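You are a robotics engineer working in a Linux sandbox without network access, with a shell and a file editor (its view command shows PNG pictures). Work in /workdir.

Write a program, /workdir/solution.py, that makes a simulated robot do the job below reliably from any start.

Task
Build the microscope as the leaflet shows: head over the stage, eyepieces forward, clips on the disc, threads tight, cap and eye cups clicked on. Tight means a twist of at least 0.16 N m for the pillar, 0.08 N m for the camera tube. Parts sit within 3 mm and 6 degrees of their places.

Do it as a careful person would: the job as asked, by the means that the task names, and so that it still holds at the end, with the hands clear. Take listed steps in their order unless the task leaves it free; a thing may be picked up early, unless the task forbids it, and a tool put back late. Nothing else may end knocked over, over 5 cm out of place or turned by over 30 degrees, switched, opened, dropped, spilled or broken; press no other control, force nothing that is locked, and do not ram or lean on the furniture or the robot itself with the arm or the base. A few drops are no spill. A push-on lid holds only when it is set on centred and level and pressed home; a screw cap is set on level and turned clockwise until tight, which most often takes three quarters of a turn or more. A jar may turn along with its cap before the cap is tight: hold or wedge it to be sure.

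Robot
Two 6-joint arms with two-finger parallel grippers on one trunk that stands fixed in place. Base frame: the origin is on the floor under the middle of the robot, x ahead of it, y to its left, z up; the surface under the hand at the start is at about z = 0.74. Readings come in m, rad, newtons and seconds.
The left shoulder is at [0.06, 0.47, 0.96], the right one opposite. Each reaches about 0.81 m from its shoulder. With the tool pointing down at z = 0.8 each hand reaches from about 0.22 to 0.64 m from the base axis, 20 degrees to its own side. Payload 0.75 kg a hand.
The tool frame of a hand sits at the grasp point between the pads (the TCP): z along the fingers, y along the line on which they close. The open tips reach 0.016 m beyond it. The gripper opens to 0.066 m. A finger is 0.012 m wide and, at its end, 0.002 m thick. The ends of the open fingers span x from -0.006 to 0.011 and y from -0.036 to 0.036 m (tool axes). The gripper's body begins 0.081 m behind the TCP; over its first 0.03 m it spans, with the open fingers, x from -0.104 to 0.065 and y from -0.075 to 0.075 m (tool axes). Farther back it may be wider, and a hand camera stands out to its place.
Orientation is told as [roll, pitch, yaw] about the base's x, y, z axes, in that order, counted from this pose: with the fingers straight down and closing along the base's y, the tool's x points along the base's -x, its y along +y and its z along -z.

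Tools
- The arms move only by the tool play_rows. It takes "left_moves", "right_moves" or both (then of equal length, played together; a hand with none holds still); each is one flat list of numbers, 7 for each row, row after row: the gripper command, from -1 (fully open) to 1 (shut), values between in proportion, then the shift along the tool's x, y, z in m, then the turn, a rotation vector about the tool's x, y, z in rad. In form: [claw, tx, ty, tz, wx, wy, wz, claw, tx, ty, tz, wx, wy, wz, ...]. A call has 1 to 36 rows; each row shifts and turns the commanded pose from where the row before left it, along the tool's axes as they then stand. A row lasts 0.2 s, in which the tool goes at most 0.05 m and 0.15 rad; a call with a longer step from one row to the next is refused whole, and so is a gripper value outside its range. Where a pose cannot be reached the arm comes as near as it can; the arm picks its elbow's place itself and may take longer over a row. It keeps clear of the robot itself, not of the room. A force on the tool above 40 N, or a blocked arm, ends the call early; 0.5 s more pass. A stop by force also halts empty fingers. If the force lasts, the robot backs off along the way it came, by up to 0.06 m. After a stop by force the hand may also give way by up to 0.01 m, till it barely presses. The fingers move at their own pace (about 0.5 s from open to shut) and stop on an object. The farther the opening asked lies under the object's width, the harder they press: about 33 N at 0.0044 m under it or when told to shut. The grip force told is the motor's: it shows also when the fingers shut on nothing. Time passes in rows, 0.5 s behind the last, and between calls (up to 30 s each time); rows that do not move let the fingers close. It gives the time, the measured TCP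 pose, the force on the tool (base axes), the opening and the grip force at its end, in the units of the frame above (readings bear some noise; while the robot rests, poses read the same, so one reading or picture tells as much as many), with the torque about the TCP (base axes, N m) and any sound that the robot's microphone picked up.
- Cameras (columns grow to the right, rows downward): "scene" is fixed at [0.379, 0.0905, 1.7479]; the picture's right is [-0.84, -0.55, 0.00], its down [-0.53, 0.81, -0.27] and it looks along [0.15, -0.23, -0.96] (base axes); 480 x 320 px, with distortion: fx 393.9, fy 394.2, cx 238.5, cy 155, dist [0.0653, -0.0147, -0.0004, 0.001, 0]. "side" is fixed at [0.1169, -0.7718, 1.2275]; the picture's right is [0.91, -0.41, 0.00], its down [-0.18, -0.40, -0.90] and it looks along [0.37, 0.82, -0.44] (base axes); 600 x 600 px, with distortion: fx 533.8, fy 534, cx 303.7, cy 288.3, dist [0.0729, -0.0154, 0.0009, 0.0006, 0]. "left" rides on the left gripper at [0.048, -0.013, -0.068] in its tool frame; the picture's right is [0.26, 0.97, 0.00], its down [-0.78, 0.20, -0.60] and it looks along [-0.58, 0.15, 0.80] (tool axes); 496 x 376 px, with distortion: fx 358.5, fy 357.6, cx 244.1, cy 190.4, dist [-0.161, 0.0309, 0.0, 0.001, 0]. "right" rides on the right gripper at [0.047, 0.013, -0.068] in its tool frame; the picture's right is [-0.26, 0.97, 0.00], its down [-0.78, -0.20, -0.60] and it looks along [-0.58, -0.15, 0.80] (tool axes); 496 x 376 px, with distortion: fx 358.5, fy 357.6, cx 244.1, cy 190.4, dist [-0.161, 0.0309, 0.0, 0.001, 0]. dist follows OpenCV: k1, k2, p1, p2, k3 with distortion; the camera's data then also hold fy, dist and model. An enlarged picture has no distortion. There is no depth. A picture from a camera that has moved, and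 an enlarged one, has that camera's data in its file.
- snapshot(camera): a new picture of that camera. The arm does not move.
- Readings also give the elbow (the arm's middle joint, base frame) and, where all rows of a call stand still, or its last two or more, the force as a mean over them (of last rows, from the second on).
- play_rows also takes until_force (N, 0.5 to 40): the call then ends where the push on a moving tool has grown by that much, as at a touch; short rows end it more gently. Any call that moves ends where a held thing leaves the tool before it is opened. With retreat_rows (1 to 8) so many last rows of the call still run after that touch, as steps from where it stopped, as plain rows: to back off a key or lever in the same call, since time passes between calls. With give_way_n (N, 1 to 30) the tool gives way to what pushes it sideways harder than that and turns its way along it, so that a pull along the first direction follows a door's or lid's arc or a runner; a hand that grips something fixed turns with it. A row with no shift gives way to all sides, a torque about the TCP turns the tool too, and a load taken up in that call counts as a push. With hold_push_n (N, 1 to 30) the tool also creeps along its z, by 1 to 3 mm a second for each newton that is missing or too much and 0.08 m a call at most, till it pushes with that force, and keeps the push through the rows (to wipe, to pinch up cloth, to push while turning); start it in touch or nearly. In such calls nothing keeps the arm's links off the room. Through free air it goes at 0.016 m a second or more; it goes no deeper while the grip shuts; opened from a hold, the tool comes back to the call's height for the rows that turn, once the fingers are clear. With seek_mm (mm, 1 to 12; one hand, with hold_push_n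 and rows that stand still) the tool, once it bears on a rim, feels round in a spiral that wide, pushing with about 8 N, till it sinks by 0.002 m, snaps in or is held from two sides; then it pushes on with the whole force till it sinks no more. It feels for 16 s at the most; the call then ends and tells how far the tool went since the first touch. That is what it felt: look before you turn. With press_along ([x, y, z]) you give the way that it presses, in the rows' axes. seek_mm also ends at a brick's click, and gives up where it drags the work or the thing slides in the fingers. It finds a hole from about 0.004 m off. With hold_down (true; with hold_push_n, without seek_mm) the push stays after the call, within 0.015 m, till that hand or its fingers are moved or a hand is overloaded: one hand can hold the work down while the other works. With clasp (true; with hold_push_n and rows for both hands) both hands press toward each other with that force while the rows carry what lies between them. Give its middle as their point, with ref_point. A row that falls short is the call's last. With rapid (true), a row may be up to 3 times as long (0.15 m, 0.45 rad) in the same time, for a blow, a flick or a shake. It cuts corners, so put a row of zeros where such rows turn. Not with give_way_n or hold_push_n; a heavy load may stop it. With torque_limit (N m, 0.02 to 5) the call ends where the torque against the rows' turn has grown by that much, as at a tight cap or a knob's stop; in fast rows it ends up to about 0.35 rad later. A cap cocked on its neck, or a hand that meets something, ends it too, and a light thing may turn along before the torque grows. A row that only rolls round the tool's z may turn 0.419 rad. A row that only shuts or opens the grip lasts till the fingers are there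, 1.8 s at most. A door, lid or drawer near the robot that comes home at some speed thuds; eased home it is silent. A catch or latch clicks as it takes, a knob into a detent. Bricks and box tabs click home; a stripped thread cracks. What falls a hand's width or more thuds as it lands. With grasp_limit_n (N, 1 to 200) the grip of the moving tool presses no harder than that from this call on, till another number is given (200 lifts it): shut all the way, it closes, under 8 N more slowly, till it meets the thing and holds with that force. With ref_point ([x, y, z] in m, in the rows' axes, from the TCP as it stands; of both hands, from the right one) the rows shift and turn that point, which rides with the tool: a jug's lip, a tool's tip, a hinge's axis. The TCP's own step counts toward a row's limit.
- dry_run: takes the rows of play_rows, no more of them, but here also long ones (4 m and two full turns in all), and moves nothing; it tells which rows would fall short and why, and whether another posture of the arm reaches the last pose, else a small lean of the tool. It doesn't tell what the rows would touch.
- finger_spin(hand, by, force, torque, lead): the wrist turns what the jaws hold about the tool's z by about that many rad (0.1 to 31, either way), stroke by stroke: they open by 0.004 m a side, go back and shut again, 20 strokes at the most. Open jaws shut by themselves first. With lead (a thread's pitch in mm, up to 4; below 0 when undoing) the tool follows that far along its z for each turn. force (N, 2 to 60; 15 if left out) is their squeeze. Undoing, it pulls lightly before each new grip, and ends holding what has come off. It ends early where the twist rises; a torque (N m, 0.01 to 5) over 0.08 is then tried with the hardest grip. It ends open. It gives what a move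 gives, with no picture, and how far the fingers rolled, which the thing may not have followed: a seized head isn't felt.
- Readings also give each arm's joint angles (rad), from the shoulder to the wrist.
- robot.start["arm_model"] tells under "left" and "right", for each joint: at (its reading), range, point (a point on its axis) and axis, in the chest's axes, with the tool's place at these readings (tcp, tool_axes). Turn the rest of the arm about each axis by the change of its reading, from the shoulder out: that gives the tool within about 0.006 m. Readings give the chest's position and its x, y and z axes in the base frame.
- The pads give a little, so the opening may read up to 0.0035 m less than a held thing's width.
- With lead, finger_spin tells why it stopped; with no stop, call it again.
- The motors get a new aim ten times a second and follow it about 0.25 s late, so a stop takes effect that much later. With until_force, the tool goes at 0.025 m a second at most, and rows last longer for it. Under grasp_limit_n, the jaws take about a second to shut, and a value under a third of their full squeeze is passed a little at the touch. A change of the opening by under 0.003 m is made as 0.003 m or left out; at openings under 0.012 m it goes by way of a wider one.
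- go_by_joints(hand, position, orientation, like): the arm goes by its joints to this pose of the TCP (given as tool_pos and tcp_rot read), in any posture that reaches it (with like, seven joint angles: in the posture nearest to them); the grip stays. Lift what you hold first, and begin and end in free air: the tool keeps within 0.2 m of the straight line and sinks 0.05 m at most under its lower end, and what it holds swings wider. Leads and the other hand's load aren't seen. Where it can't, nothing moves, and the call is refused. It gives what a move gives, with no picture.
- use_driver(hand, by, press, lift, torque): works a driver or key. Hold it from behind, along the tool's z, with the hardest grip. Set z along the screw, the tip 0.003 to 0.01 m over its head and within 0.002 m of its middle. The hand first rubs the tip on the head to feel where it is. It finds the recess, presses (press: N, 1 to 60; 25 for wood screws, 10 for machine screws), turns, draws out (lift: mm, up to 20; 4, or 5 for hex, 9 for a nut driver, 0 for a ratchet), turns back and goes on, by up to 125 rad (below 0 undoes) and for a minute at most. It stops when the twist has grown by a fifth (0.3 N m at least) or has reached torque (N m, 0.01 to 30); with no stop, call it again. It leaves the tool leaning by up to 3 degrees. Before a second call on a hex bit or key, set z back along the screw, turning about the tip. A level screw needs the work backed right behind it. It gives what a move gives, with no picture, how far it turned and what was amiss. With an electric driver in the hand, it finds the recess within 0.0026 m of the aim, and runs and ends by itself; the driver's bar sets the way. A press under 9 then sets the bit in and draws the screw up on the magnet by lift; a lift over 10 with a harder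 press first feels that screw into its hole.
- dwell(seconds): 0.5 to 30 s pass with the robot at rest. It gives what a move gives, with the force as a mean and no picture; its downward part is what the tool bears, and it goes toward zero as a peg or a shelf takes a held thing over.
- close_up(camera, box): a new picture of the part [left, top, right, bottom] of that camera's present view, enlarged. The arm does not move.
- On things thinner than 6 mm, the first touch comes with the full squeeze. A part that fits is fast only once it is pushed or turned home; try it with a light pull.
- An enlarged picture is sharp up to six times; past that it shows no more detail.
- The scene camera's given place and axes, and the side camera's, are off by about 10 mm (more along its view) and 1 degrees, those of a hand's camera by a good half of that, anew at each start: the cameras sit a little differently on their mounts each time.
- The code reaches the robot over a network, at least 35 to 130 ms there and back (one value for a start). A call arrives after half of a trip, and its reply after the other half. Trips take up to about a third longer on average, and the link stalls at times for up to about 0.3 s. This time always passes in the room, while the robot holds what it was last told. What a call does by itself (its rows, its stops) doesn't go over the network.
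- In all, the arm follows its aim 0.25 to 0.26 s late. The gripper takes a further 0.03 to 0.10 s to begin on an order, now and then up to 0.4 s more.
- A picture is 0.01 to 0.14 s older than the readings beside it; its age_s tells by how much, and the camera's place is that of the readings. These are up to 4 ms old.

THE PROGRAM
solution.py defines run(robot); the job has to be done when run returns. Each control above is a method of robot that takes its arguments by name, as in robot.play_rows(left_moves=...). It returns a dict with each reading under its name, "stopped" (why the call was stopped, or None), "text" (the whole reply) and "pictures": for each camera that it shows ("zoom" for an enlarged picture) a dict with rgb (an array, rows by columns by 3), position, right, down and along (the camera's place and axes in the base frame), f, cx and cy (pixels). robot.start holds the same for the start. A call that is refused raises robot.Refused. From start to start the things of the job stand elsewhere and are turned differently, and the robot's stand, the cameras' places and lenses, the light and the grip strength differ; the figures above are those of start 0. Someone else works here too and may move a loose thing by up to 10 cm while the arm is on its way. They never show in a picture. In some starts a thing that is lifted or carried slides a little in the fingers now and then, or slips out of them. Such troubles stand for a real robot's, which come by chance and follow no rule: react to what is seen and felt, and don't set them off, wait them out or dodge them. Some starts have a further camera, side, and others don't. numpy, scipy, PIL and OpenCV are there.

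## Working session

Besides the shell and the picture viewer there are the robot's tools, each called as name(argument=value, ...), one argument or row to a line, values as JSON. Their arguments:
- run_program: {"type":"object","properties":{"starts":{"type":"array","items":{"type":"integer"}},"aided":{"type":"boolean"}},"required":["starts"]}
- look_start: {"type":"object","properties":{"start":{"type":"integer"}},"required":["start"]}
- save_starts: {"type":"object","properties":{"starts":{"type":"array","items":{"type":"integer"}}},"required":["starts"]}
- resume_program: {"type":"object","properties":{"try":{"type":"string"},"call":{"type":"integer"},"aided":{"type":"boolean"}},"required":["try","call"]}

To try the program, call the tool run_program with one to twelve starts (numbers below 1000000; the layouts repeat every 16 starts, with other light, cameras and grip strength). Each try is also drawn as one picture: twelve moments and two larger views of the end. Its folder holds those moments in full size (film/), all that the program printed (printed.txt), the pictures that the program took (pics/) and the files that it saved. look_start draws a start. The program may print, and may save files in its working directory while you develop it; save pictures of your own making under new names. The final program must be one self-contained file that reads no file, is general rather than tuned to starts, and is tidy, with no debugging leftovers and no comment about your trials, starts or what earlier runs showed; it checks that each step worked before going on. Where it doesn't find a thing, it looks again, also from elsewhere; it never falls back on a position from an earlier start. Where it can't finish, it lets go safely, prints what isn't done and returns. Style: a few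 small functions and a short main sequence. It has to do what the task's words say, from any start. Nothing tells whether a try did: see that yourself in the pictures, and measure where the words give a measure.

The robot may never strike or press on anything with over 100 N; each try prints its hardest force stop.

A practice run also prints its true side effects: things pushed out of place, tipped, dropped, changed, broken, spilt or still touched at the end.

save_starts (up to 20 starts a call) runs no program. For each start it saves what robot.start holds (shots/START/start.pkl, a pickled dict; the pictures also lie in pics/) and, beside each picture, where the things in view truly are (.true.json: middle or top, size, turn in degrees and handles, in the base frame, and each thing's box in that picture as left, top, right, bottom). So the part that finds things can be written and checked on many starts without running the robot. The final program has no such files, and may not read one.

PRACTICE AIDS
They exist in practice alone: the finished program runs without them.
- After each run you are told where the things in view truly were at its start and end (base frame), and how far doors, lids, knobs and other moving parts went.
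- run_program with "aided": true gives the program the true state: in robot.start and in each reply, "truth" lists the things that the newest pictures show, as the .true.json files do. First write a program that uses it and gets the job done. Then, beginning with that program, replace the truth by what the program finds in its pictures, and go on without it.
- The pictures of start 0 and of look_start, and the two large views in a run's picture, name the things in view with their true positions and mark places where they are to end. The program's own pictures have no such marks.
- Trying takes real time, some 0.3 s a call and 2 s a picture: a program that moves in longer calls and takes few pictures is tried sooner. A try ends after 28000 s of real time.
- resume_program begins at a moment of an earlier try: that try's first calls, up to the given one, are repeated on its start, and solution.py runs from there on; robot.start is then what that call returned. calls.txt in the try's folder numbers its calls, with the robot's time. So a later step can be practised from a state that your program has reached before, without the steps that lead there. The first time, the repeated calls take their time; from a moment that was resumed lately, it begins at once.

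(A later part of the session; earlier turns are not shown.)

```bash
cd /workdir; cat src/a_kin.py src/b_shapes.py src/c_vision.py
```

```text
"""Builds the microscope: finds the parts, calibrates both arms on the base, then fits part after part by sight and feel."""
import copy
from functools import cached_property

import cv2
import numpy as np
from scipy.optimize import least_squares
from scipy.spatial import cKDTree
from scipy.spatial.transform import Rotation

# ---------------------------------------------------------------- poses and arm geometry

UP = np.array([0.0, 0.0, 1.0])
DOWN_AXES = np.diag([-1.0, 1.0, -1.0])
UPPER, FORE, HAND, KINK = 0.30594, 0.3, 0.1998, 0.1965
LOW = np.array([-3.0, -1.55, 0.12, -3.0, -1.78, -3.0])
HIGH = np.array([3.0, 1.38, 2.85, 3.0, 2.15, 3.0])


def frame(p=(0, 0, 0), R=np.eye(3)):
    T = np.eye(4)
    T[:3, :3], T[:3, 3] = R, p
    return T


def rot(v):
    return cv2.Rodrigues(np.array(v, float))[0]


def turn_of(R):
    return Rotation.from_matrix(R).as_rotvec()


def inv(T):
    return frame(-T[:3, :3].T @ T[:3, 3], T[:3, :3].T)


def put(points, T):
    return points @ T[:3, :3].T + T[:3, 3]


def twist(A, B):
    """The shift and turn from pose A to pose B in the axes that both are given in."""
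    return np.r_[B[:3, 3] - A[:3, 3], turn_of(B[:3, :3] @ A[:3, :3].T)]


def moved(T, d):
    return T @ frame(d[:3], rot(d[3:]))


def shifted(T, d):
    return frame(d) @ T


def yawed(p, yaw=0.0):
    return frame(p, rot([0, 0, yaw]))


def tool(p, heading, tilt, roll=0.0):
    """A tool pose with the fingers tilted from straight down toward the heading."""
    return frame(p, rot([0, 0, heading]) @ rot([0, -tilt, 0]) @ DOWN_AXES @ rot([0, 0, roll]))


def forward(shoulder, q):
    """Tool pose, joint axes and joint places for heading, lift, elbow and the three wrist angles."""
    R, p, axes, places = np.eye(3), shoulder, [], []
    for k, length, a in zip((2, 1, 1, 2, 1, 2), (0, UPPER, FORE, 0, 0, HAND), q):
        axes.append(R[:, k])
        places.append(p)
        R = R @ rot(np.eye(3)[k] * a)
        p = p + R[:, 2] * length
    return frame(p, R), np.array(axes), np.array(places)


def jacobian(shoulder, q):
    T, axes, places = forward(shoulder, q)
    return np.vstack([np.cross(axes, T[:3, 3] - places).T, axes.T])


def weight(shoulder, q):
    """The moment of the arm's own weight about each joint."""
    T, axes, at = forward(shoulder, q)
    links = [(1, 0.8, at[1] + at[2]), (3, 0.8, at[2] + at[4]), (5, 1.0, at[4] + T[:3, 3])]
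    return sum((np.cross(mid / 2 - at, -9.8 * mass * UP) * axes).sum(1) * (np.arange(6) <= last)
               for last, mass, mid in links)


def inverse(shoulder, T, near=None):
    """Joint angles for a tool pose: the wrist posture nearest to the given one, or None out of reach."""
    w = T[:3, 3] - HAND * T[:3, 2] - shoulder
    c = (w @ w - UPPER ** 2 - FORE ** 2) / (2 * UPPER * FORE)
    if abs(c) >= 1:
        return None
    bend = np.arccos(c)
    heading = np.arctan2(w[1], w[0])
    lift = np.arctan2(np.hypot(w[0], w[1]), w[2]) - np.arctan2(FORE * np.sin(bend), UPPER + FORE * c)
    R = (rot([0, 0, heading]) @ rot([0, lift + bend, 0])).T @ T[:3, :3]
    wrist = np.array([np.arctan2(R[1, 2], R[0, 2]), np.arccos(np.clip(R[2, 2], -1, 1)), np.arctan2(R[2, 1], -R[2, 0])])
    near = np.zeros(3) if near is None else near[3:]
    both = [near + (a - near + np.pi) % (2 * np.pi) - np.pi for a in (wrist, wrist * [1, -1, 1] + [np.pi, 0, np.pi])]
    return np.r_[heading, lift, bend, min(both, key=lambda a: abs(a - near).sum())]


# ---------------------------------------------------------------- shapes (sizes in mm)

BLACK, GREY, RED, STEEL, WHITE = 0.05, 0.15, 0.35, 0.6, 0.9


class Mesh:
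    """Quads and their edges, joined from solids that are given as stacks of rings."""

    def __init__(self, *solids):
        v, f, e, side, tone = [], [], [], [], []
        for rings, shade in solids:
            K, N, _ = rings.shape
            k, n = np.meshgrid(np.arange(K), np.arange(N), indexing="ij")
            first = sum(map(len, v))
            ids = lambda *steps: first + np.stack([(k + a) % K * N + (n + b) % N for a, b in steps], -1).reshape(K * N, -1)
            v.append(rings.reshape(-1, 3) / 1000)
            f.append(ids((0, 0), (0, 1), (1, 1), (1, 0)))
            e += [ids((0, 0), (0, 1)), ids((0, 0), (1, 0))]
            side += [ids((0, 0), (-1, 0)), ids((0, 0), (0, -1))]
            tone.append(np.repeat(np.broadcast_to(shade, K), N))
        self.v, self.f, e, side, self.tone = map(np.concatenate, (v, f, e, side, tone))
        quad = self.v[self.f]
        n = np.cross(quad[:, 2] - quad[:, 0], quad[:, 3] - quad[:, 1])
        self.n = n / (np.linalg.norm(n, axis=1, keepdims=True) + 1e-18)
        real = np.linalg.norm(self.v[e[:, 0]] - self.v[e[:, 1]], axis=1) > 1e-5
        self.e, self.side = e[real], side[real]
        a, b = self.side.T
        self.crease = ((self.n[a] * self.n[b]).sum(1) < 0.85) | (self.tone[a] != self.tone[b])
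        self.middle = (self.v.min(0) + self.v.max(0)) / 2

    def cloud(self, spacing):
        """Points spread over the surface."""
        points = []
        for a, b, c, d in self.v[self.f]:
            u, w = (np.linspace(0, 1, 2 + int(np.linalg.norm(side, axis=1).max() / spacing))
                    for side in ([b - a, c - d], [d - a, c - b]))
            near, far = a + np.outer(u, b - a), d + np.outer(u, c - d)
            points.append((near + w[:, None, None] * (far - near)).reshape(-1, 3))
        points = np.concatenate(points)
        return points[np.unique(np.rint(points / spacing), axis=0, return_index=True)[1]]

    @cached_property
    def tree(self):
        return cKDTree(self.cloud(0.003))

    @cached_property
    def coarse(self):
        return self.cloud(0.012)


def at(x=0, y=0, z=0, turn=(0, 0, 0)):
    return frame((x, y, z), rot(np.radians(turn)))


def lathe(profile, tone, place=np.eye(4), n=48):
    r, z = np.array(profile, float).T
    a = np.arange(n) * 2 * np.pi / n
    return put(np.stack([np.outer(r, np.cos(a)), np.outer(r, np.sin(a)), np.outer(z, np.ones(n))], -1), place), tone


def rod(r, z0, z1):
    return [(0, z0), (r, z0), (r, z1), (0, z1)]


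def loft(sections, tone, place=np.eye(4)):
    ends = [[np.mean(s, 0)] * len(s) for s in (sections[0], sections[-1])]
    return put(np.array([ends[0], *sections, ends[1]], float), place), tone


def plate(x0, x1, y, z, corner):
    a = np.radians(np.arange(4)[:, None] * 90 + np.linspace(0, 90, 6)).ravel()
    hubs = [[x1 - corner, y - corner], [x0 + corner, y - corner], [x0 + corner, corner - y], [x1 - corner, corner - y]]
    return np.c_[np.repeat(hubs, 6, 0) + corner * np.c_[np.cos(a), np.sin(a)], np.full(24, z)]


def slab(x0, x1, y, z0, z1, corner, tone):
    return loft([plate(x0, x1, y, z, corner) for z in (z0, z1)], tone)


def fingers(gap):
    """Both fingers in the tool frame, for an opening in m."""
    g = gap * 500
    section = lambda x0, x1, i, o0, o1, z, s: [(x1, s * (g + i), z), (x1, s * (g + o1), z), (x0, s * (g + o0), z), (x0, s * (g + i), z)][::s]
    return Mesh(*[loft([section(-23, 15, 5.3, 18.5, 23.5, -34, s), section(-5, 5, 0, 1.6, 1.6, 16, s)], BLACK) for s in (1, -1)])


def ocular(side):
    """The mouth of one of the head's two slanted tubes."""
    return at(-42.6, 30 * side, 111, (0, -30, 0))


SHAPES = {
    "base": Mesh(slab(-105, 105, 75, 0, 20, 16, WHITE),
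                 lathe([(28.4, 20), (32.5, 20), (32.5, 23), (29.4, 23), (28.4, 22)], BLACK, at(-28), 64),
                 *[lathe([(3.2, 20), (8, 20), (8, 30), (4.7, 30), (3.2, 28.5)], STEEL, at(-28, y), 24) for y in (53.5, -53.5)],
                 lathe(rod(18.5, 20, 24), WHITE, at(72)),
                 lathe([(0, 24), (4.8, 24), (4.8, 38), (3.8, 39), (0, 39)], STEEL, at(72), 24)),
    "disc": Mesh(lathe(rod(28, 0, 8), WHITE, n=64)),
    "clip": Mesh(lathe(rod(2.5, 0, 8), STEEL, n=16), lathe(rod(6.4, 9, 21.5), STEEL, n=24), slab(-6, 38, 4.6, 8, 9, 0.2, STEEL)),
    "pillar": Mesh(lathe([(0, 0), (14, 0), (14, 83), (11, 83), (11, 167.4), (8.8, 170.3), (6, 170.3), (6, 177), (5, 178), (0, 178)], STEEL)),
    "collar": Mesh(lathe([(11.3, 0), (19, 0), (19, 14), (11.3, 14)], BLACK)),
    "arm": Mesh(slab(-20.8, 20.8, 20.8, 0, 52, 7, WHITE), lathe(rod(12, 52, 52.1), GREY),
                slab(-53, -20, 17, 0, 45.5, 2, WHITE), slab(-71, -53, 14.3, 0, 17.5, 1, WHITE),
                lathe([(25.4, 0), (32, 0), (32, 18), (27.4, 18), (25.4, 16)], WHITE, at(-100), 64),
                *[lathe(rod(15.3, 21, 36), BLACK, at(-36.4, 0, 25.7, (90 * s, 0, 0))) for s in (1, -1)]),
    "cap": Mesh(lathe([(0, 0), (13, 0), (13, 12.8), (10, 16), (0, 16)], BLACK)),
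    "head": Mesh(lathe(rod(25, 0, 46), BLACK), slab(-31, 33.6, 28.3, 46, 85, 9, WHITE),
                 lathe(rod(15, 85, 88), BLACK, at(9)), lathe(rod(9.5, 88, 97), STEEL, at(9)),
                 *[lathe([(11.9, -22), (15, -22), (15, 0), (12.9, 0), (11.9, -1)], BLACK, ocular(s)) for s in (1, -1)],
                 *[lathe([(0, -55), (17.6, -55), (17.6, -28), (15.3, -22), (0, -22)], [WHITE] * 3 + [BLACK] * 2, ocular(s)) for s in (1, -1)]),
    "tube": Mesh(lathe([(11.7, 0), (15, 0), (15, 43.5), (11.7, 43.5)], STEEL)),
    "camera": Mesh(lathe([(0, 0), (11, 0), (11, 18), (20, 18), (20, 48), (18, 50), (9, 50), (0, 50)], [BLACK] * 2 + [RED] * 4 + [BLACK] * 2)),
    "eyepiece": Mesh(lathe([(0, 0), (11.5, 0), (11.5, 18.6), (15, 18.6), (15, 34.6), (12, 34.6), (12, 42), (11, 43), (9, 43), (0, 43)],
                           [STEEL] * 2 + [BLACK] * 6 + [GREY] * 2)),
    "cup": Mesh(lathe([(13.4, 0), (16, 0), (16, 8), (18, 9), (18, 16.7), (15.4, 16.7), (13.4, 14.5)], BLACK)),
    "rest": Mesh(slab(-24, 24, 104.5, 0, 16, 3.5, GREY)),
    "cradle": Mesh(lathe([(12, 0), (24, 0), (24, 19.5), (12, 19.5)], GREY)),
    "foot": Mesh(lathe(rod(34, 0, 7), GREY, n=64)),
}


# ---------------------------------------------------------------- fitting shapes to pictures

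class View:
    """An undistorted picture and the pose of its camera."""

    def __init__(self, picture):
        axes = np.array([picture["right"], picture["down"], picture["along"]]).T
        self.T = frame(picture["position"], Rotation.from_matrix(axes).as_matrix())
        self.f, self.centre, self.rgb = picture["f"], np.array([picture["cx"], picture["cy"]]), picture["rgb"]
        self.size = np.array(self.rgb.shape[1::-1])

    @cached_property
    def image(self):
        return cv2.GaussianBlur(np.sqrt(self.rgb.astype(np.float32) + 6) * 16, (0, 0), 0.7)

    @cached_property
    def slopes(self):
        grey = cv2.GaussianBlur(self.image, (0, 0), 1.0).mean(2)
        g = np.stack([cv2.Sobel(grey, -1, 1, 0), cv2.Sobel(grey, -1, 0, 1)], -1) / 8
        return g / (np.linalg.norm(g, axis=2, keepdims=True) + 2)

    def pixels(self, X):
        return self.centre + self.f * X[..., :2] / np.maximum(X[..., 2:], 1e-4)


def first_hit(X, scene):
    """Depth and tone of the nearest face on the rays through the camera-frame points X."""
    u = X[:, :2] / X[:, 2:]
    depth, tone = np.full(len(X), 9.0), np.full(len(X), -1.0)
    for mesh, T in scene:
        V, n = put(mesh.v, T), mesh.n @ T[:3, :3].T
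        d = (n * V[mesh.f[:, 0]]).sum(1)
        facing = (d < 0) & (V[mesh.f, 2].min(1) > 0.004)
        if not facing.any():
            continue
        quad = (V[:, :2] / np.maximum(V[:, 2:], 1e-4))[mesh.f[facing]]
        low, high = quad.min(1), quad.max(1)
        near = np.flatnonzero(((u >= low.min(0)) & (u <= high.max(0))).all(1))
        x, y = u[near, :1], u[near, 1:]
        i, j = np.nonzero((x >= low[:, 0]) & (x <= high[:, 0]) & (y >= low[:, 1]) & (y <= high[:, 1]))
        a = quad[j] - u[near[i], None]
        b = np.roll(a, -1, 1)
        inside = (a[..., 0] * b[..., 1] - a[..., 1] * b[..., 0] <= 1e-14).all(1)
        i, j = near[i[inside]], np.flatnonzero(facing)[j[inside]]
        z = d[j] / ((n[j, :2] * u[i]).sum(1) + n[j, 2])
        np.minimum.at(depth, i, z)
        tone[i[z <= depth[i]]] = mesh.tone[j[z <= depth[i]]]
    return depth, tone


def normals(view, P, D, T):
    uv = view.pixels(put(P, T))
    d = view.pixels(put(P + 1e-4 * D, T)) - uv
    return uv, d[:, ::-1] * [-1, 1] / (np.linalg.norm(d, axis=1, keepdims=True) + 1e-12)


def outline(view, mesh, T, others, count=400):
    """Visible edge points of a mesh: their places and directions in it, and the sign of the step in brightness."""
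    V = put(mesh.v, T)
    a, b = (((mesh.n @ T[:3, :3].T) * V[mesh.f[:, 0]]).sum(1) < 0)[mesh.side].T
    uv = view.pixels(V[mesh.e])
    k = np.flatnonzero(((a != b) | (a & b & mesh.crease)) & (V[mesh.e, 2].min(1) > 0.01)
                       & ((uv.max(1) > 0) & (uv.min(1) < view.size)).all(1))
    if not len(k):
        return np.zeros((0, 3)), np.zeros((0, 3)), np.zeros(0)
    run = np.cumsum(np.linalg.norm(uv[k, 1] - uv[k, 0], axis=1))
    s = np.arange(0.5, run[-1], np.clip(run[-1] / count / 2, 2.5, 8))
    i = np.searchsorted(run, s)
    start, end = mesh.v[mesh.e[k[i]]].transpose(1, 0, 2)
    P = end + (start - end) * ((run[i] - s) / np.diff(np.r_[0, run])[i])[:, None]
    D = (end - start) / np.linalg.norm(end - start, axis=1, keepdims=True)
    uv, n = normals(view, P, D, T)
    seen = ((uv > 3) & (uv < view.size - 4)).all(1)
    P, D, n, crease = P[seen], D[seen], n[seen], mesh.crease[k[i]][seen]
    X = put(P, T)
    step = 0.6 * np.c_[n, np.zeros(len(n))] * X[:, 2:] / view.f
    z, tone = (a.reshape(2, -1) for a in first_hit(np.r_[X - step, X + step], [(mesh, T), *others]))
    z = z - X[:, 2]
    keep = (z.max(0) > -0.0006) & (z.min(0) > -0.004) & (
        (tone[0] != tone[1]) | (abs(z[0] - z[1]) > 0.002) | crease & (abs(z).max(0) < 0.002))
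    tone = np.where(tone < 0, 0.5, tone)
    sign = np.sign(tone[1] - tone[0]) * (abs(tone[1] - tone[0]) > 0.3) * (tone.min(0) < 0.2)
    return P[keep], D[keep], sign[keep]


def nearest_edges(view, uv, n, sign, reach):
    """The offset along each normal to the best picture edge nearby, and that edge's weight."""
    s = np.arange(-np.ceil(reach) - 1, np.ceil(reach) + 1.01, 0.5)
    lines = [uv[:, None] + s[:, None] * n[:, None] + side * n[:, None, ::-1] * [-1, 1] for side in (-1.5, 0, 1.5)]
    values = sum(cv2.remap(view.image, m.astype(np.float32), None, cv2.INTER_LINEAR, borderMode=cv2.BORDER_REPLICATE) for m in lines) / 3
    s, g = s[1:-1], values[:, 2:] - values[:, :-2]
    e = np.linalg.norm(g, axis=2) / 1.73 * (g.sum(2) * sign[:, None] >= 0)
    mid = e[:, 1:-1]
    score = ((mid >= e[:, :-2]) & (mid > e[:, 2:])) * np.sqrt(mid) * np.exp(-0.5 * (s[1:-1] / (0.6 * reach)) ** 2)
    i, j = np.arange(len(e)), score.argmax(1) + 1
    a, b, c = e[i, j - 1], e[i, j], e[i, j + 1]
    offset = np.clip(s[j] + 0.25 * (a - c) / np.minimum(a - 2 * b + c, -1e-6), -reach - 1, reach + 1)
    return offset, (score.max(1) > 0) * b * b / (b * b + 16)


def fit(view, mesh, T, prior, spread, others=(), reaches=(8, 6, 4, 3, 2, 2, 1.5, 1.5)):
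    """Refines a camera-frame pose on the picture's edges; also gives the share of the outline that is found."""
    stiffness = 1 / np.array(spread) ** 2
    for count, reach in enumerate(reaches):
        if count % 2 == 0:
            P, D, sign = outline(view, mesh, T, others)
        if len(P) < 12:
            return T, 0.0
        uv, n = normals(view, P, D, T)
        offset, strength = nearest_edges(view, uv, n, sign, reach)
        X = put(P, T)
        g = (np.c_[n, -(n * X[:, :2]).sum(1) / X[:, 2]] * view.f / X[:, 2:]) @ T[:3, :3]
        A, d = np.c_[g, np.cross(P, g)], np.zeros(6)
        pull = stiffness * twist(np.eye(4), inv(T) @ prior)
        for _ in range(5):
            w = 0.3 * strength / (1 + ((offset - A @ d) / (0.3 * reach)) ** 2) ** 2
            d = np.linalg.solve(A.T @ (A * w[:, None]) + np.diag(stiffness), A.T @ (w * offset) + pull)
        T = moved(T, d)
    return T, float(np.mean(strength * np.exp(-(offset - A @ d) ** 2 / 2)))


def slide(view, mesh, T, span, others=()):
    """Slides the outline over the picture by up to span pixels; gives the best overlay's pose and score."""
    P, D, sign = outline(view, mesh, T, others, 150)
    if len(P) < 12:
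        return T, 0.0
    uv, n = normals(view, P, D, T)
    slopes, total = np.pad(view.slopes, ((span, span), (span, span), (0, 0))), 0
    for (u, v), normal, s in zip(np.rint(uv).astype(int), n.astype(np.float32), sign):
        c = slopes[v:v + 2 * span + 1, u:u + 2 * span + 1] @ normal
        c = np.maximum(c * float(s), 0) * 1.26 if s else abs(c)
        total = total + c * c * c
    step = np.array(np.unravel_index(total.argmax(), total.shape))[::-1] - span
    a, b = (np.r_[(uv.mean(0) + d - view.centre) / view.f, 1] for d in (0, step))
    return frame(R=rot(np.cross(a, b) / np.linalg.norm(a) / np.linalg.norm(b))) @ T, total.max() / len(uv)
```

```bash
cd /workdir; cat src/d_arm.py src/e_room.py
```

```text
# ---------------------------------------------------------------- one arm

STIFFNESS = np.array([200.0, 200.0, 500.0, 90.0, 140.0, 30.0])
LEARNING = np.array([0.15, 0.4, 0.25, 0.0, 0.1, 0.0])
OPEN = 0.066


class Trouble(Exception):
    """A step did not come out as it should."""


class Arm:
    """Moves the true tool: it allows for the errors of the readings and for the friction in the joints."""

    def __init__(self, robot, name):
        self.robot, self.name, start = robot, name, robot.start
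        self.shoulder = np.add(start["chest position"], start["arm_model"][name]["point"][1])
        self.mirror = np.array([-1, 1, 1, -1, 1, -1]) if name == "left" else np.ones(6)
        self.errors = np.zeros(18)
        self.way = np.ones(6)
        self.lag = np.zeros((2, 6))
        self.claw, self.held, self.hold, self.course, self.sounds = -1.0, None, None, None, 0
        self.note(start)
        self.aim = self.reading
        self.picture_box = [0, 0, *start["pictures"][name]["rgb"].shape[1::-1]]
        self.mount = self.given_mount = inv(self.reading) @ View(start["pictures"][name]).T

    def note(self, reply):
        get = lambda key: np.array(reply[f"{self.name}_{key}"])
        self.reading = frame(get("tool_pos"), Rotation.from_euler("xyz", get("tcp_rot")).as_matrix() @ DOWN_AXES)
        rough = get("joint angles")[[0, 1, 3, 4, 5, 6]] * self.mirror + [0, KINK, -KINK, 0, 0, 0]
        fine = inverse(self.shoulder, self.reading, rough)
        self.q = rough if fine is None or abs(fine - rough).max() > 0.006 else (fine + rough) / 2
        self.gap, self.force, self.torque = float(get("finger_gap")), get("ft_force"), get("torque")
        self.reply = reply
        self.sounds += "click" in reply["text"]

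    def bias(self, q, errors):
        return errors[:6] + np.r_[0, errors[[6, 7, 8, 8]], 0] * weight(self.shoulder, q)

    def pose(self, q=None, errors=None):
        """Where the tool truly is at these joint readings."""
        q, errors = self.q if q is None else q, self.errors if errors is None else errors
        return moved(forward(self.shoulder + errors[9:12], q + self.bias(q, errors))[0], errors[12:])

    def joints(self, T, near=None):
        """The joint readings that put the tool at T, or None where it cannot be."""
        true = inverse(self.shoulder + self.errors[9:12], T @ inv(moved(np.eye(4), self.errors[12:])), near)
        if true is None:
            return None
        q = true - self.bias(true - self.errors[:6], self.errors)
        return q if (q > LOW).all() and (q < HIGH).all() else None

    def trail(self, q, way):
        """How far each joint rests from its command after moving this way."""
        _, lift, elbow = np.abs(weight(self.shoulder, q))[:3]
        middle = np.array([0, 0.16 * lift, 0.07 * elbow, 0, 0, 0])
        half = np.array([0.07, 0.125 * lift, 0.055 * elbow, 0.03, 0.08, 0.03])
        return np.radians(middle - way * half) + np.where(way > 0, *self.lag)

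    def send(self, commands, **options):
        """Plays rows through these commanded joint angles; tells whether they all ran."""
        rows, aim = [], self.aim
        for q in commands:
            step = twist(np.eye(4), inv(aim) @ forward(self.shoulder, q)[0])
            pieces = 1 + int(max(np.linalg.norm(step[:3]) / 0.048, np.linalg.norm(step[3:]) / 0.145))
            start = aim
            for k in range(1, pieces + 1):
                goal = moved(start, step * k / pieces)
                rows.append([self.claw, *twist(np.eye(4), inv(aim) @ goal)])
                aim = goal
        return self.play(rows, **options)

    def play(self, rows, **options):
        for k in range(0, len(rows), 36):
            self.note(self.robot.play_rows(**{self.name + "_moves": np.ravel(rows[k:k + 36]).tolist()}, **options))
            if self.reply["stopped"]:
                self.aim = self.reading
                return False
            for row in rows[k:k + 36]:
                self.aim = moved(self.aim, row[1:])
        return True

    def follow(self, path, learn=True, **options):
        """Goes through these joint readings, taking up the joints' slack wherever one turns back."""
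        commands, last = [], self.q
        for q in path:
            way = np.where(abs(q - last) > 0.0012, np.sign(q - last), self.way)
            if way[1] != self.way[1]:
                commands.append(last - self.trail(last, way))
            self.way, last = way, q
            commands.append(q - self.trail(q, way))
        done = self.send(commands, **options)
        if done and learn:
            self.lag[(self.way < 0).astype(int), np.arange(6)] += LEARNING * np.clip(self.q - last, -0.01, 0.01)
        return done

    def sweep(self, *stops):
        """Goes from stop to stop in joint space."""
        path, last = [], self.q
        for q in stops:
            length = np.linalg.norm(self.pose(q)[:3, 3] - self.pose(last)[:3, 3])
            count = 1 + int(max(abs(q - last).max() / 0.09, length / 0.035))
            path += list(np.linspace(last, q, count + 1)[1:])
            last = q
        if not self.follow(path):
            raise Trouble(f"the {self.name} arm was stopped on its way")

    def line(self, *goals, pace=0.012, **options):
        """Goes straight from tool pose to tool pose, by at most pace per row."""
        start, path = self.pose(), [self.q]
        for goal in goals:
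            step = twist(np.eye(4), inv(start) @ goal)
            count = 1 + int(max(np.linalg.norm(step[:3]), 0.2 * np.linalg.norm(step[3:])) / pace)
            for k in range(1, count + 1):
                path.append(self.joints(moved(start, step * k / count), path[-1]))
                if path[-1] is None:
                    raise Trouble(f"a place is out of the {self.name} arm's reach")
            start = goal
        return self.follow(path[1:], **options)

    def slant(self, direction, q):
        """A line near the direction on which none of the first three joints rests or turns back, and their ways."""
        carry = np.linalg.inv(jacobian(self.shoulder, q))[:3, :3]
        rates = carry @ direction
        way = np.where(rates > [0, 0, 0.2], 1, -1)
        line = np.linalg.solve(carry, way * np.maximum(way * rates, [0.4, 0.3, 1.0]))
        return line / (line @ direction), way, carry

    def run_up(self, goal, direction, distance=0.014):
        """Takes the tool to where a feed to the goal starts."""
        self.course = self.slant(direction, self.joints(goal, self.q))
        return self.line(*[shifted(goal, -d * self.course[0]) for d in (distance + 0.008, distance)])

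    def shift(self, step):
        return self.play([[self.claw, *(step @ self.aim[:3, :3]), 0, 0, 0]])

    def feed(self, goal, direction, point=np.zeros(3), short=0.0):
        """Steers a point of the tool down the slanted line to its goal, or short of it; gives what it misses by."""
        line, way, carry = self.course
        stuck, miss = 0, put(point, goal) - put(point, self.pose())
        while miss @ direction > short + 0.0004 and stuck < 4:
            left = miss @ direction
            step = np.clip(left / 4, 0.001, 0.004)
            turns = carry @ (step * line + 0.7 * np.clip(miss - left * line, -0.003, 0.003))
            if not self.shift(np.linalg.solve(carry, way * np.maximum(way * turns, 0))):
                break
            miss = put(point, goal) - put(point, self.pose())
            stuck = stuck + 1 if left - miss @ direction < 0.25 * step else 0
        return miss

    def sink(self, direction, depth, pace=0.002, give=0.005):
        """Goes on straight ahead till it is that deep or held up; gives how far it got."""
        start, got, lost = self.pose()[:3, 3], 0.0, 0.0
        while got < depth and lost < give:
            if not self.shift(pace * direction):
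                break
            gain = (self.pose()[:3, 3] - start) @ direction - got
            got, lost = got + gain, lost + pace - gain if gain < 0.5 * pace else 0.0
        return got

    def press(self, direction, force):
        """Pushes with about this force, straight along the direction, and lets up again."""
        give = np.linalg.solve(np.diag(STIFFNESS), jacobian(self.shoulder, self.q)[:3].T @ direction * force)
        aim, heard = inverse(self.shoulder, self.aim, self.q), self.sounds
        if self.send([aim + give * share for share in (0.25, 0.5, 0.7, 0.85, 1, 1, 1)]):
            self.send([aim + give * share for share in (0.6, 0.3, 0)])
        return self.sounds > heard

    def jump(self, q):
        """Goes by the joints through free air, which also makes the commanded pose known."""
        T = forward(self.shoulder, q)[0]
        like = np.insert((q - [0, KINK, -KINK, 0, 0, 0]) * self.mirror, 2, 0)
        angles = Rotation.from_matrix(T[:3, :3] @ DOWN_AXES).as_euler("xyz")
        self.note(self.robot.go_by_joints(hand=self.name, position=T[:3, 3].tolist(), orientation=angles.tolist(), like=like.tolist()))
        self.aim = T

    def open(self, gap=OPEN):
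        self.claw = float(np.clip(1 - gap / 0.033, -1, 1))
        self.play([[self.claw, 0, 0, 0, 0, 0, 0]] * 2)

    def shut(self, force):
        self.claw = 1.0
        self.play([[1, 0, 0, 0, 0, 0, 0]] * 6, grasp_limit_n=force)

    def look(self):
        """A picture from the hand, with the camera's true pose."""
        reply = self.robot.close_up(camera=self.name, box=self.picture_box)
        view = View(reply["pictures"]["zoom"])
        self.q = self.q + np.linalg.solve(jacobian(self.shoulder, self.q), twist(self.reading, view.T @ inv(self.given_mount)))
        self.reading, view.T = view.T @ inv(self.given_mount), self.pose() @ self.mount
        return view


# ---------------------------------------------------------------- things, free space and ways through it

TABLE = 0.74


class Thing:
    """A part or holder and its pose; it rides on the thing that it has been fitted to."""

    def __init__(self, kind, T):
        self.kind, self.T, self.mesh, self.parent = kind, T, SHAPES[kind], None
        self.riders = []

    def move_to(self, T):
        for rider in self.riders:
            rider.move_to(T @ inv(self.T) @ rider.T)
        self.T = T

    def join(self, parent):
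        self.parent = parent
        parent.riders.append(self)


def box_points(x0, x1, y0, y1, z0, z1, spacing=0.014):
    return Mesh(loft([[(x1, y0, z), (x1, y1, z), (x0, y1, z), (x0, y0, z)] for z in (z0, z1)], BLACK)).cloud(spacing)


FINGER = np.r_[Mesh(loft([[(x1, y0, z), (x1, y1, z), (x0, y1, z), (x0, y0, z)] for x0, x1, y0, y1, z in
                          ((-23, 15, 5, 23, -34), (-5, 5, 0, 2, 16))], BLACK)).cloud(0.005), box_points(-25, 18, 5, 32, -78, -34, 0.012)]
PALM = np.r_[box_points(-30, 30, -75, 75, -108, -76), box_points(40, 67, -26, 26, -95, -64), box_points(-115, -35, -30, 30, -150, -92)]


def hand_points(arm, q, gap):
    """Points on the hand and forearm, each with a radius; the fingertips come first."""
    T, (_, _, at_joint) = arm.pose(q), forward(arm.shoulder, q + arm.errors[:6])
    finger = FINGER[np.argsort(-FINGER[:, 2])] + [0, gap / 2, 0]
    near = put(np.r_[np.stack([finger, finger * [1, -1, 1]], 1).reshape(-1, 3), PALM], T)
    links = np.r_[np.linspace(put(-0.125 * UP, T), at_joint[4], 4), np.linspace(at_joint[4], at_joint[2], 9)]
    return np.r_[near, links], np.r_[np.zeros(len(near)), np.full(len(links), 0.045)]


TIPS = 2 * int((FINGER[:, 2] > -0.004).sum())


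class Room:
    """The things on the table and the two arms."""

    def __init__(self, robot):
        self.robot, self.things = robot, []
        self.arms = [Arm(robot, name) for name in ("right", "left")]

    def all(self, kind):
        return [thing for thing in self.things if thing.kind == kind]

    def one(self, kind):
        return self.all(kind)[0]

    def other(self, arm):
        return self.arms[arm is self.arms[0]]

    def space(self, points, radii, things, spared=()):
        """The least distance of these balls from the furniture and the things; fingertips may come near the spared ones."""
        x, y, z = points.T
        furniture = np.minimum.reduce([z - TABLE + 0.006 * (np.arange(len(z)) < TIPS) * bool(spared),
                                       np.maximum(x - 0.19, z - 0.84),
                                       np.maximum((0.765 - x) * 0.88 + (z - TABLE) * 0.47, z - 1.03),
                                       np.maximum.reduce([0.18 - y, 0.42 - x, z - TABLE - 0.025])])
        least = min(0.06, (furniture - radii).min())
        for thing in things:
            first = TIPS if thing in spared else 0
            local, tree = put(points[first:], inv(thing.T)), thing.mesh.tree
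            near = np.linalg.norm(np.maximum(0, np.maximum(tree.mins - local, local - tree.maxes)), axis=1) - radii[first:] < least
            if near.any():
                least = min(least, (tree.query(local[near])[0] - radii[first:][near]).min())
        return least

    def clearance(self, arm, q, gap=None, skip=(), spared=(), load=None):
        """The free space round the arm at these joint readings, and round the load (points in the tool frame)."""
        points, radii = hand_points(arm, q, arm.gap if gap is None else gap)
        if load is not None:
            points, radii = np.r_[points, put(load, arm.pose(q))], np.r_[radii, np.zeros(len(load))]
        least = self.space(points, radii, [t for t in self.things if t not in skip and t is not arm.held], spared)
        other = self.other(arm)
        if np.linalg.norm(other.reading[:3, 3] - points[0]) < 0.5:
            theirs, their_radii = hand_points(other, other.q, other.gap)
            distance, k = cKDTree(theirs).query(points)
            least = min(least, (distance - radii - their_radii[k]).min() - 0.01)
        return least

    def travel(self, arm, goal, margin=0.03):
        """Takes the arm and its load to these joint readings, over whatever stands between."""
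        load = None if arm.held is None else put(arm.held.mesh.coarse, arm.hold)
        free = lambda q: self.clearance(arm, q, load=load)
        start, ends = arm.q, (free(arm.q), free(goal))

        def clear(stops):
            path = np.concatenate([np.linspace(a, b, 2 + int(abs(b - a).max() / 0.05))[1:] for a, b in zip([start] + stops, stops)])
            tips = np.array([arm.pose(q)[:3, 3] for q in [start, *path]])
            run = np.cumsum(np.linalg.norm(np.diff(tips, axis=0), axis=1))
            needed = np.minimum(margin, np.minimum(ends[0] + 0.2 * run, ends[1] + 0.2 * (run[-1] - run)) - 0.002)
            return all(free(q) >= need for q, need in zip(path, needed))

        def raised(q, lift, fold):
            return np.clip(q + [0, -lift - fold, 1.6 * fold, 0, -0.6 * fold, 0], LOW, HIGH)

        routes = [[goal]] + [[raised(start, lift, a), raised(goal, lift, b), goal] for lift in (0.08, 0.16, 0.26, 0.4, 0.6)
                             for a, b in ((0, 0), (0.2, 0), (0, 0.2), (0.3, 0.3))]
        for stops in routes:
            if (len(stops) > 1 or start[4] * goal[4] > 0) and clear(stops):
                if start[4] * goal[4] < 0:
                    arm.sweep(stops.pop(0))
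                    arm.jump(stops.pop(0))
                return arm.sweep(*stops)
        raise Trouble(f"no free way for the {arm.name} arm")

    def home(self, arm):
        side = np.sign(arm.shoulder[1])
        return inverse(arm.shoulder, tool([0.24, 0.7 * side, 1.06], 0.8 * side, 0.1))

    def park(self, arm):
        if abs(arm.q - self.home(arm)).max() > 0.1:
            self.travel(arm, self.home(arm))

    def scene(self, view, arm=None, but=None):
        """Everything that may hide something else from this camera, in its frame."""
        world = inv(view.T)
        meshes = [(t.mesh, world @ t.T) for t in self.things if t is not but and (arm is None or t is not arm.held)]
        if arm is not None:
            meshes.append((fingers(arm.gap), inv(arm.mount)))
            if arm.held not in (None, but):
                meshes.append((arm.held.mesh, inv(arm.mount) @ arm.hold))
        return meshes


def strain(q):
    """How awkward a posture is: nearly stretched, with the wrist nearly straight or wound up."""
    if q is None or q[2] < 0.28 or abs(q[4]) < 0.2:
        return np.inf
    return (0.45 / q[2]) ** 2 + (0.3 / q[4]) ** 2 + 0.1 * q[3] ** 2 + 0.04 * q[5] ** 2 + 0.2 * (q[4] < 0)
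```

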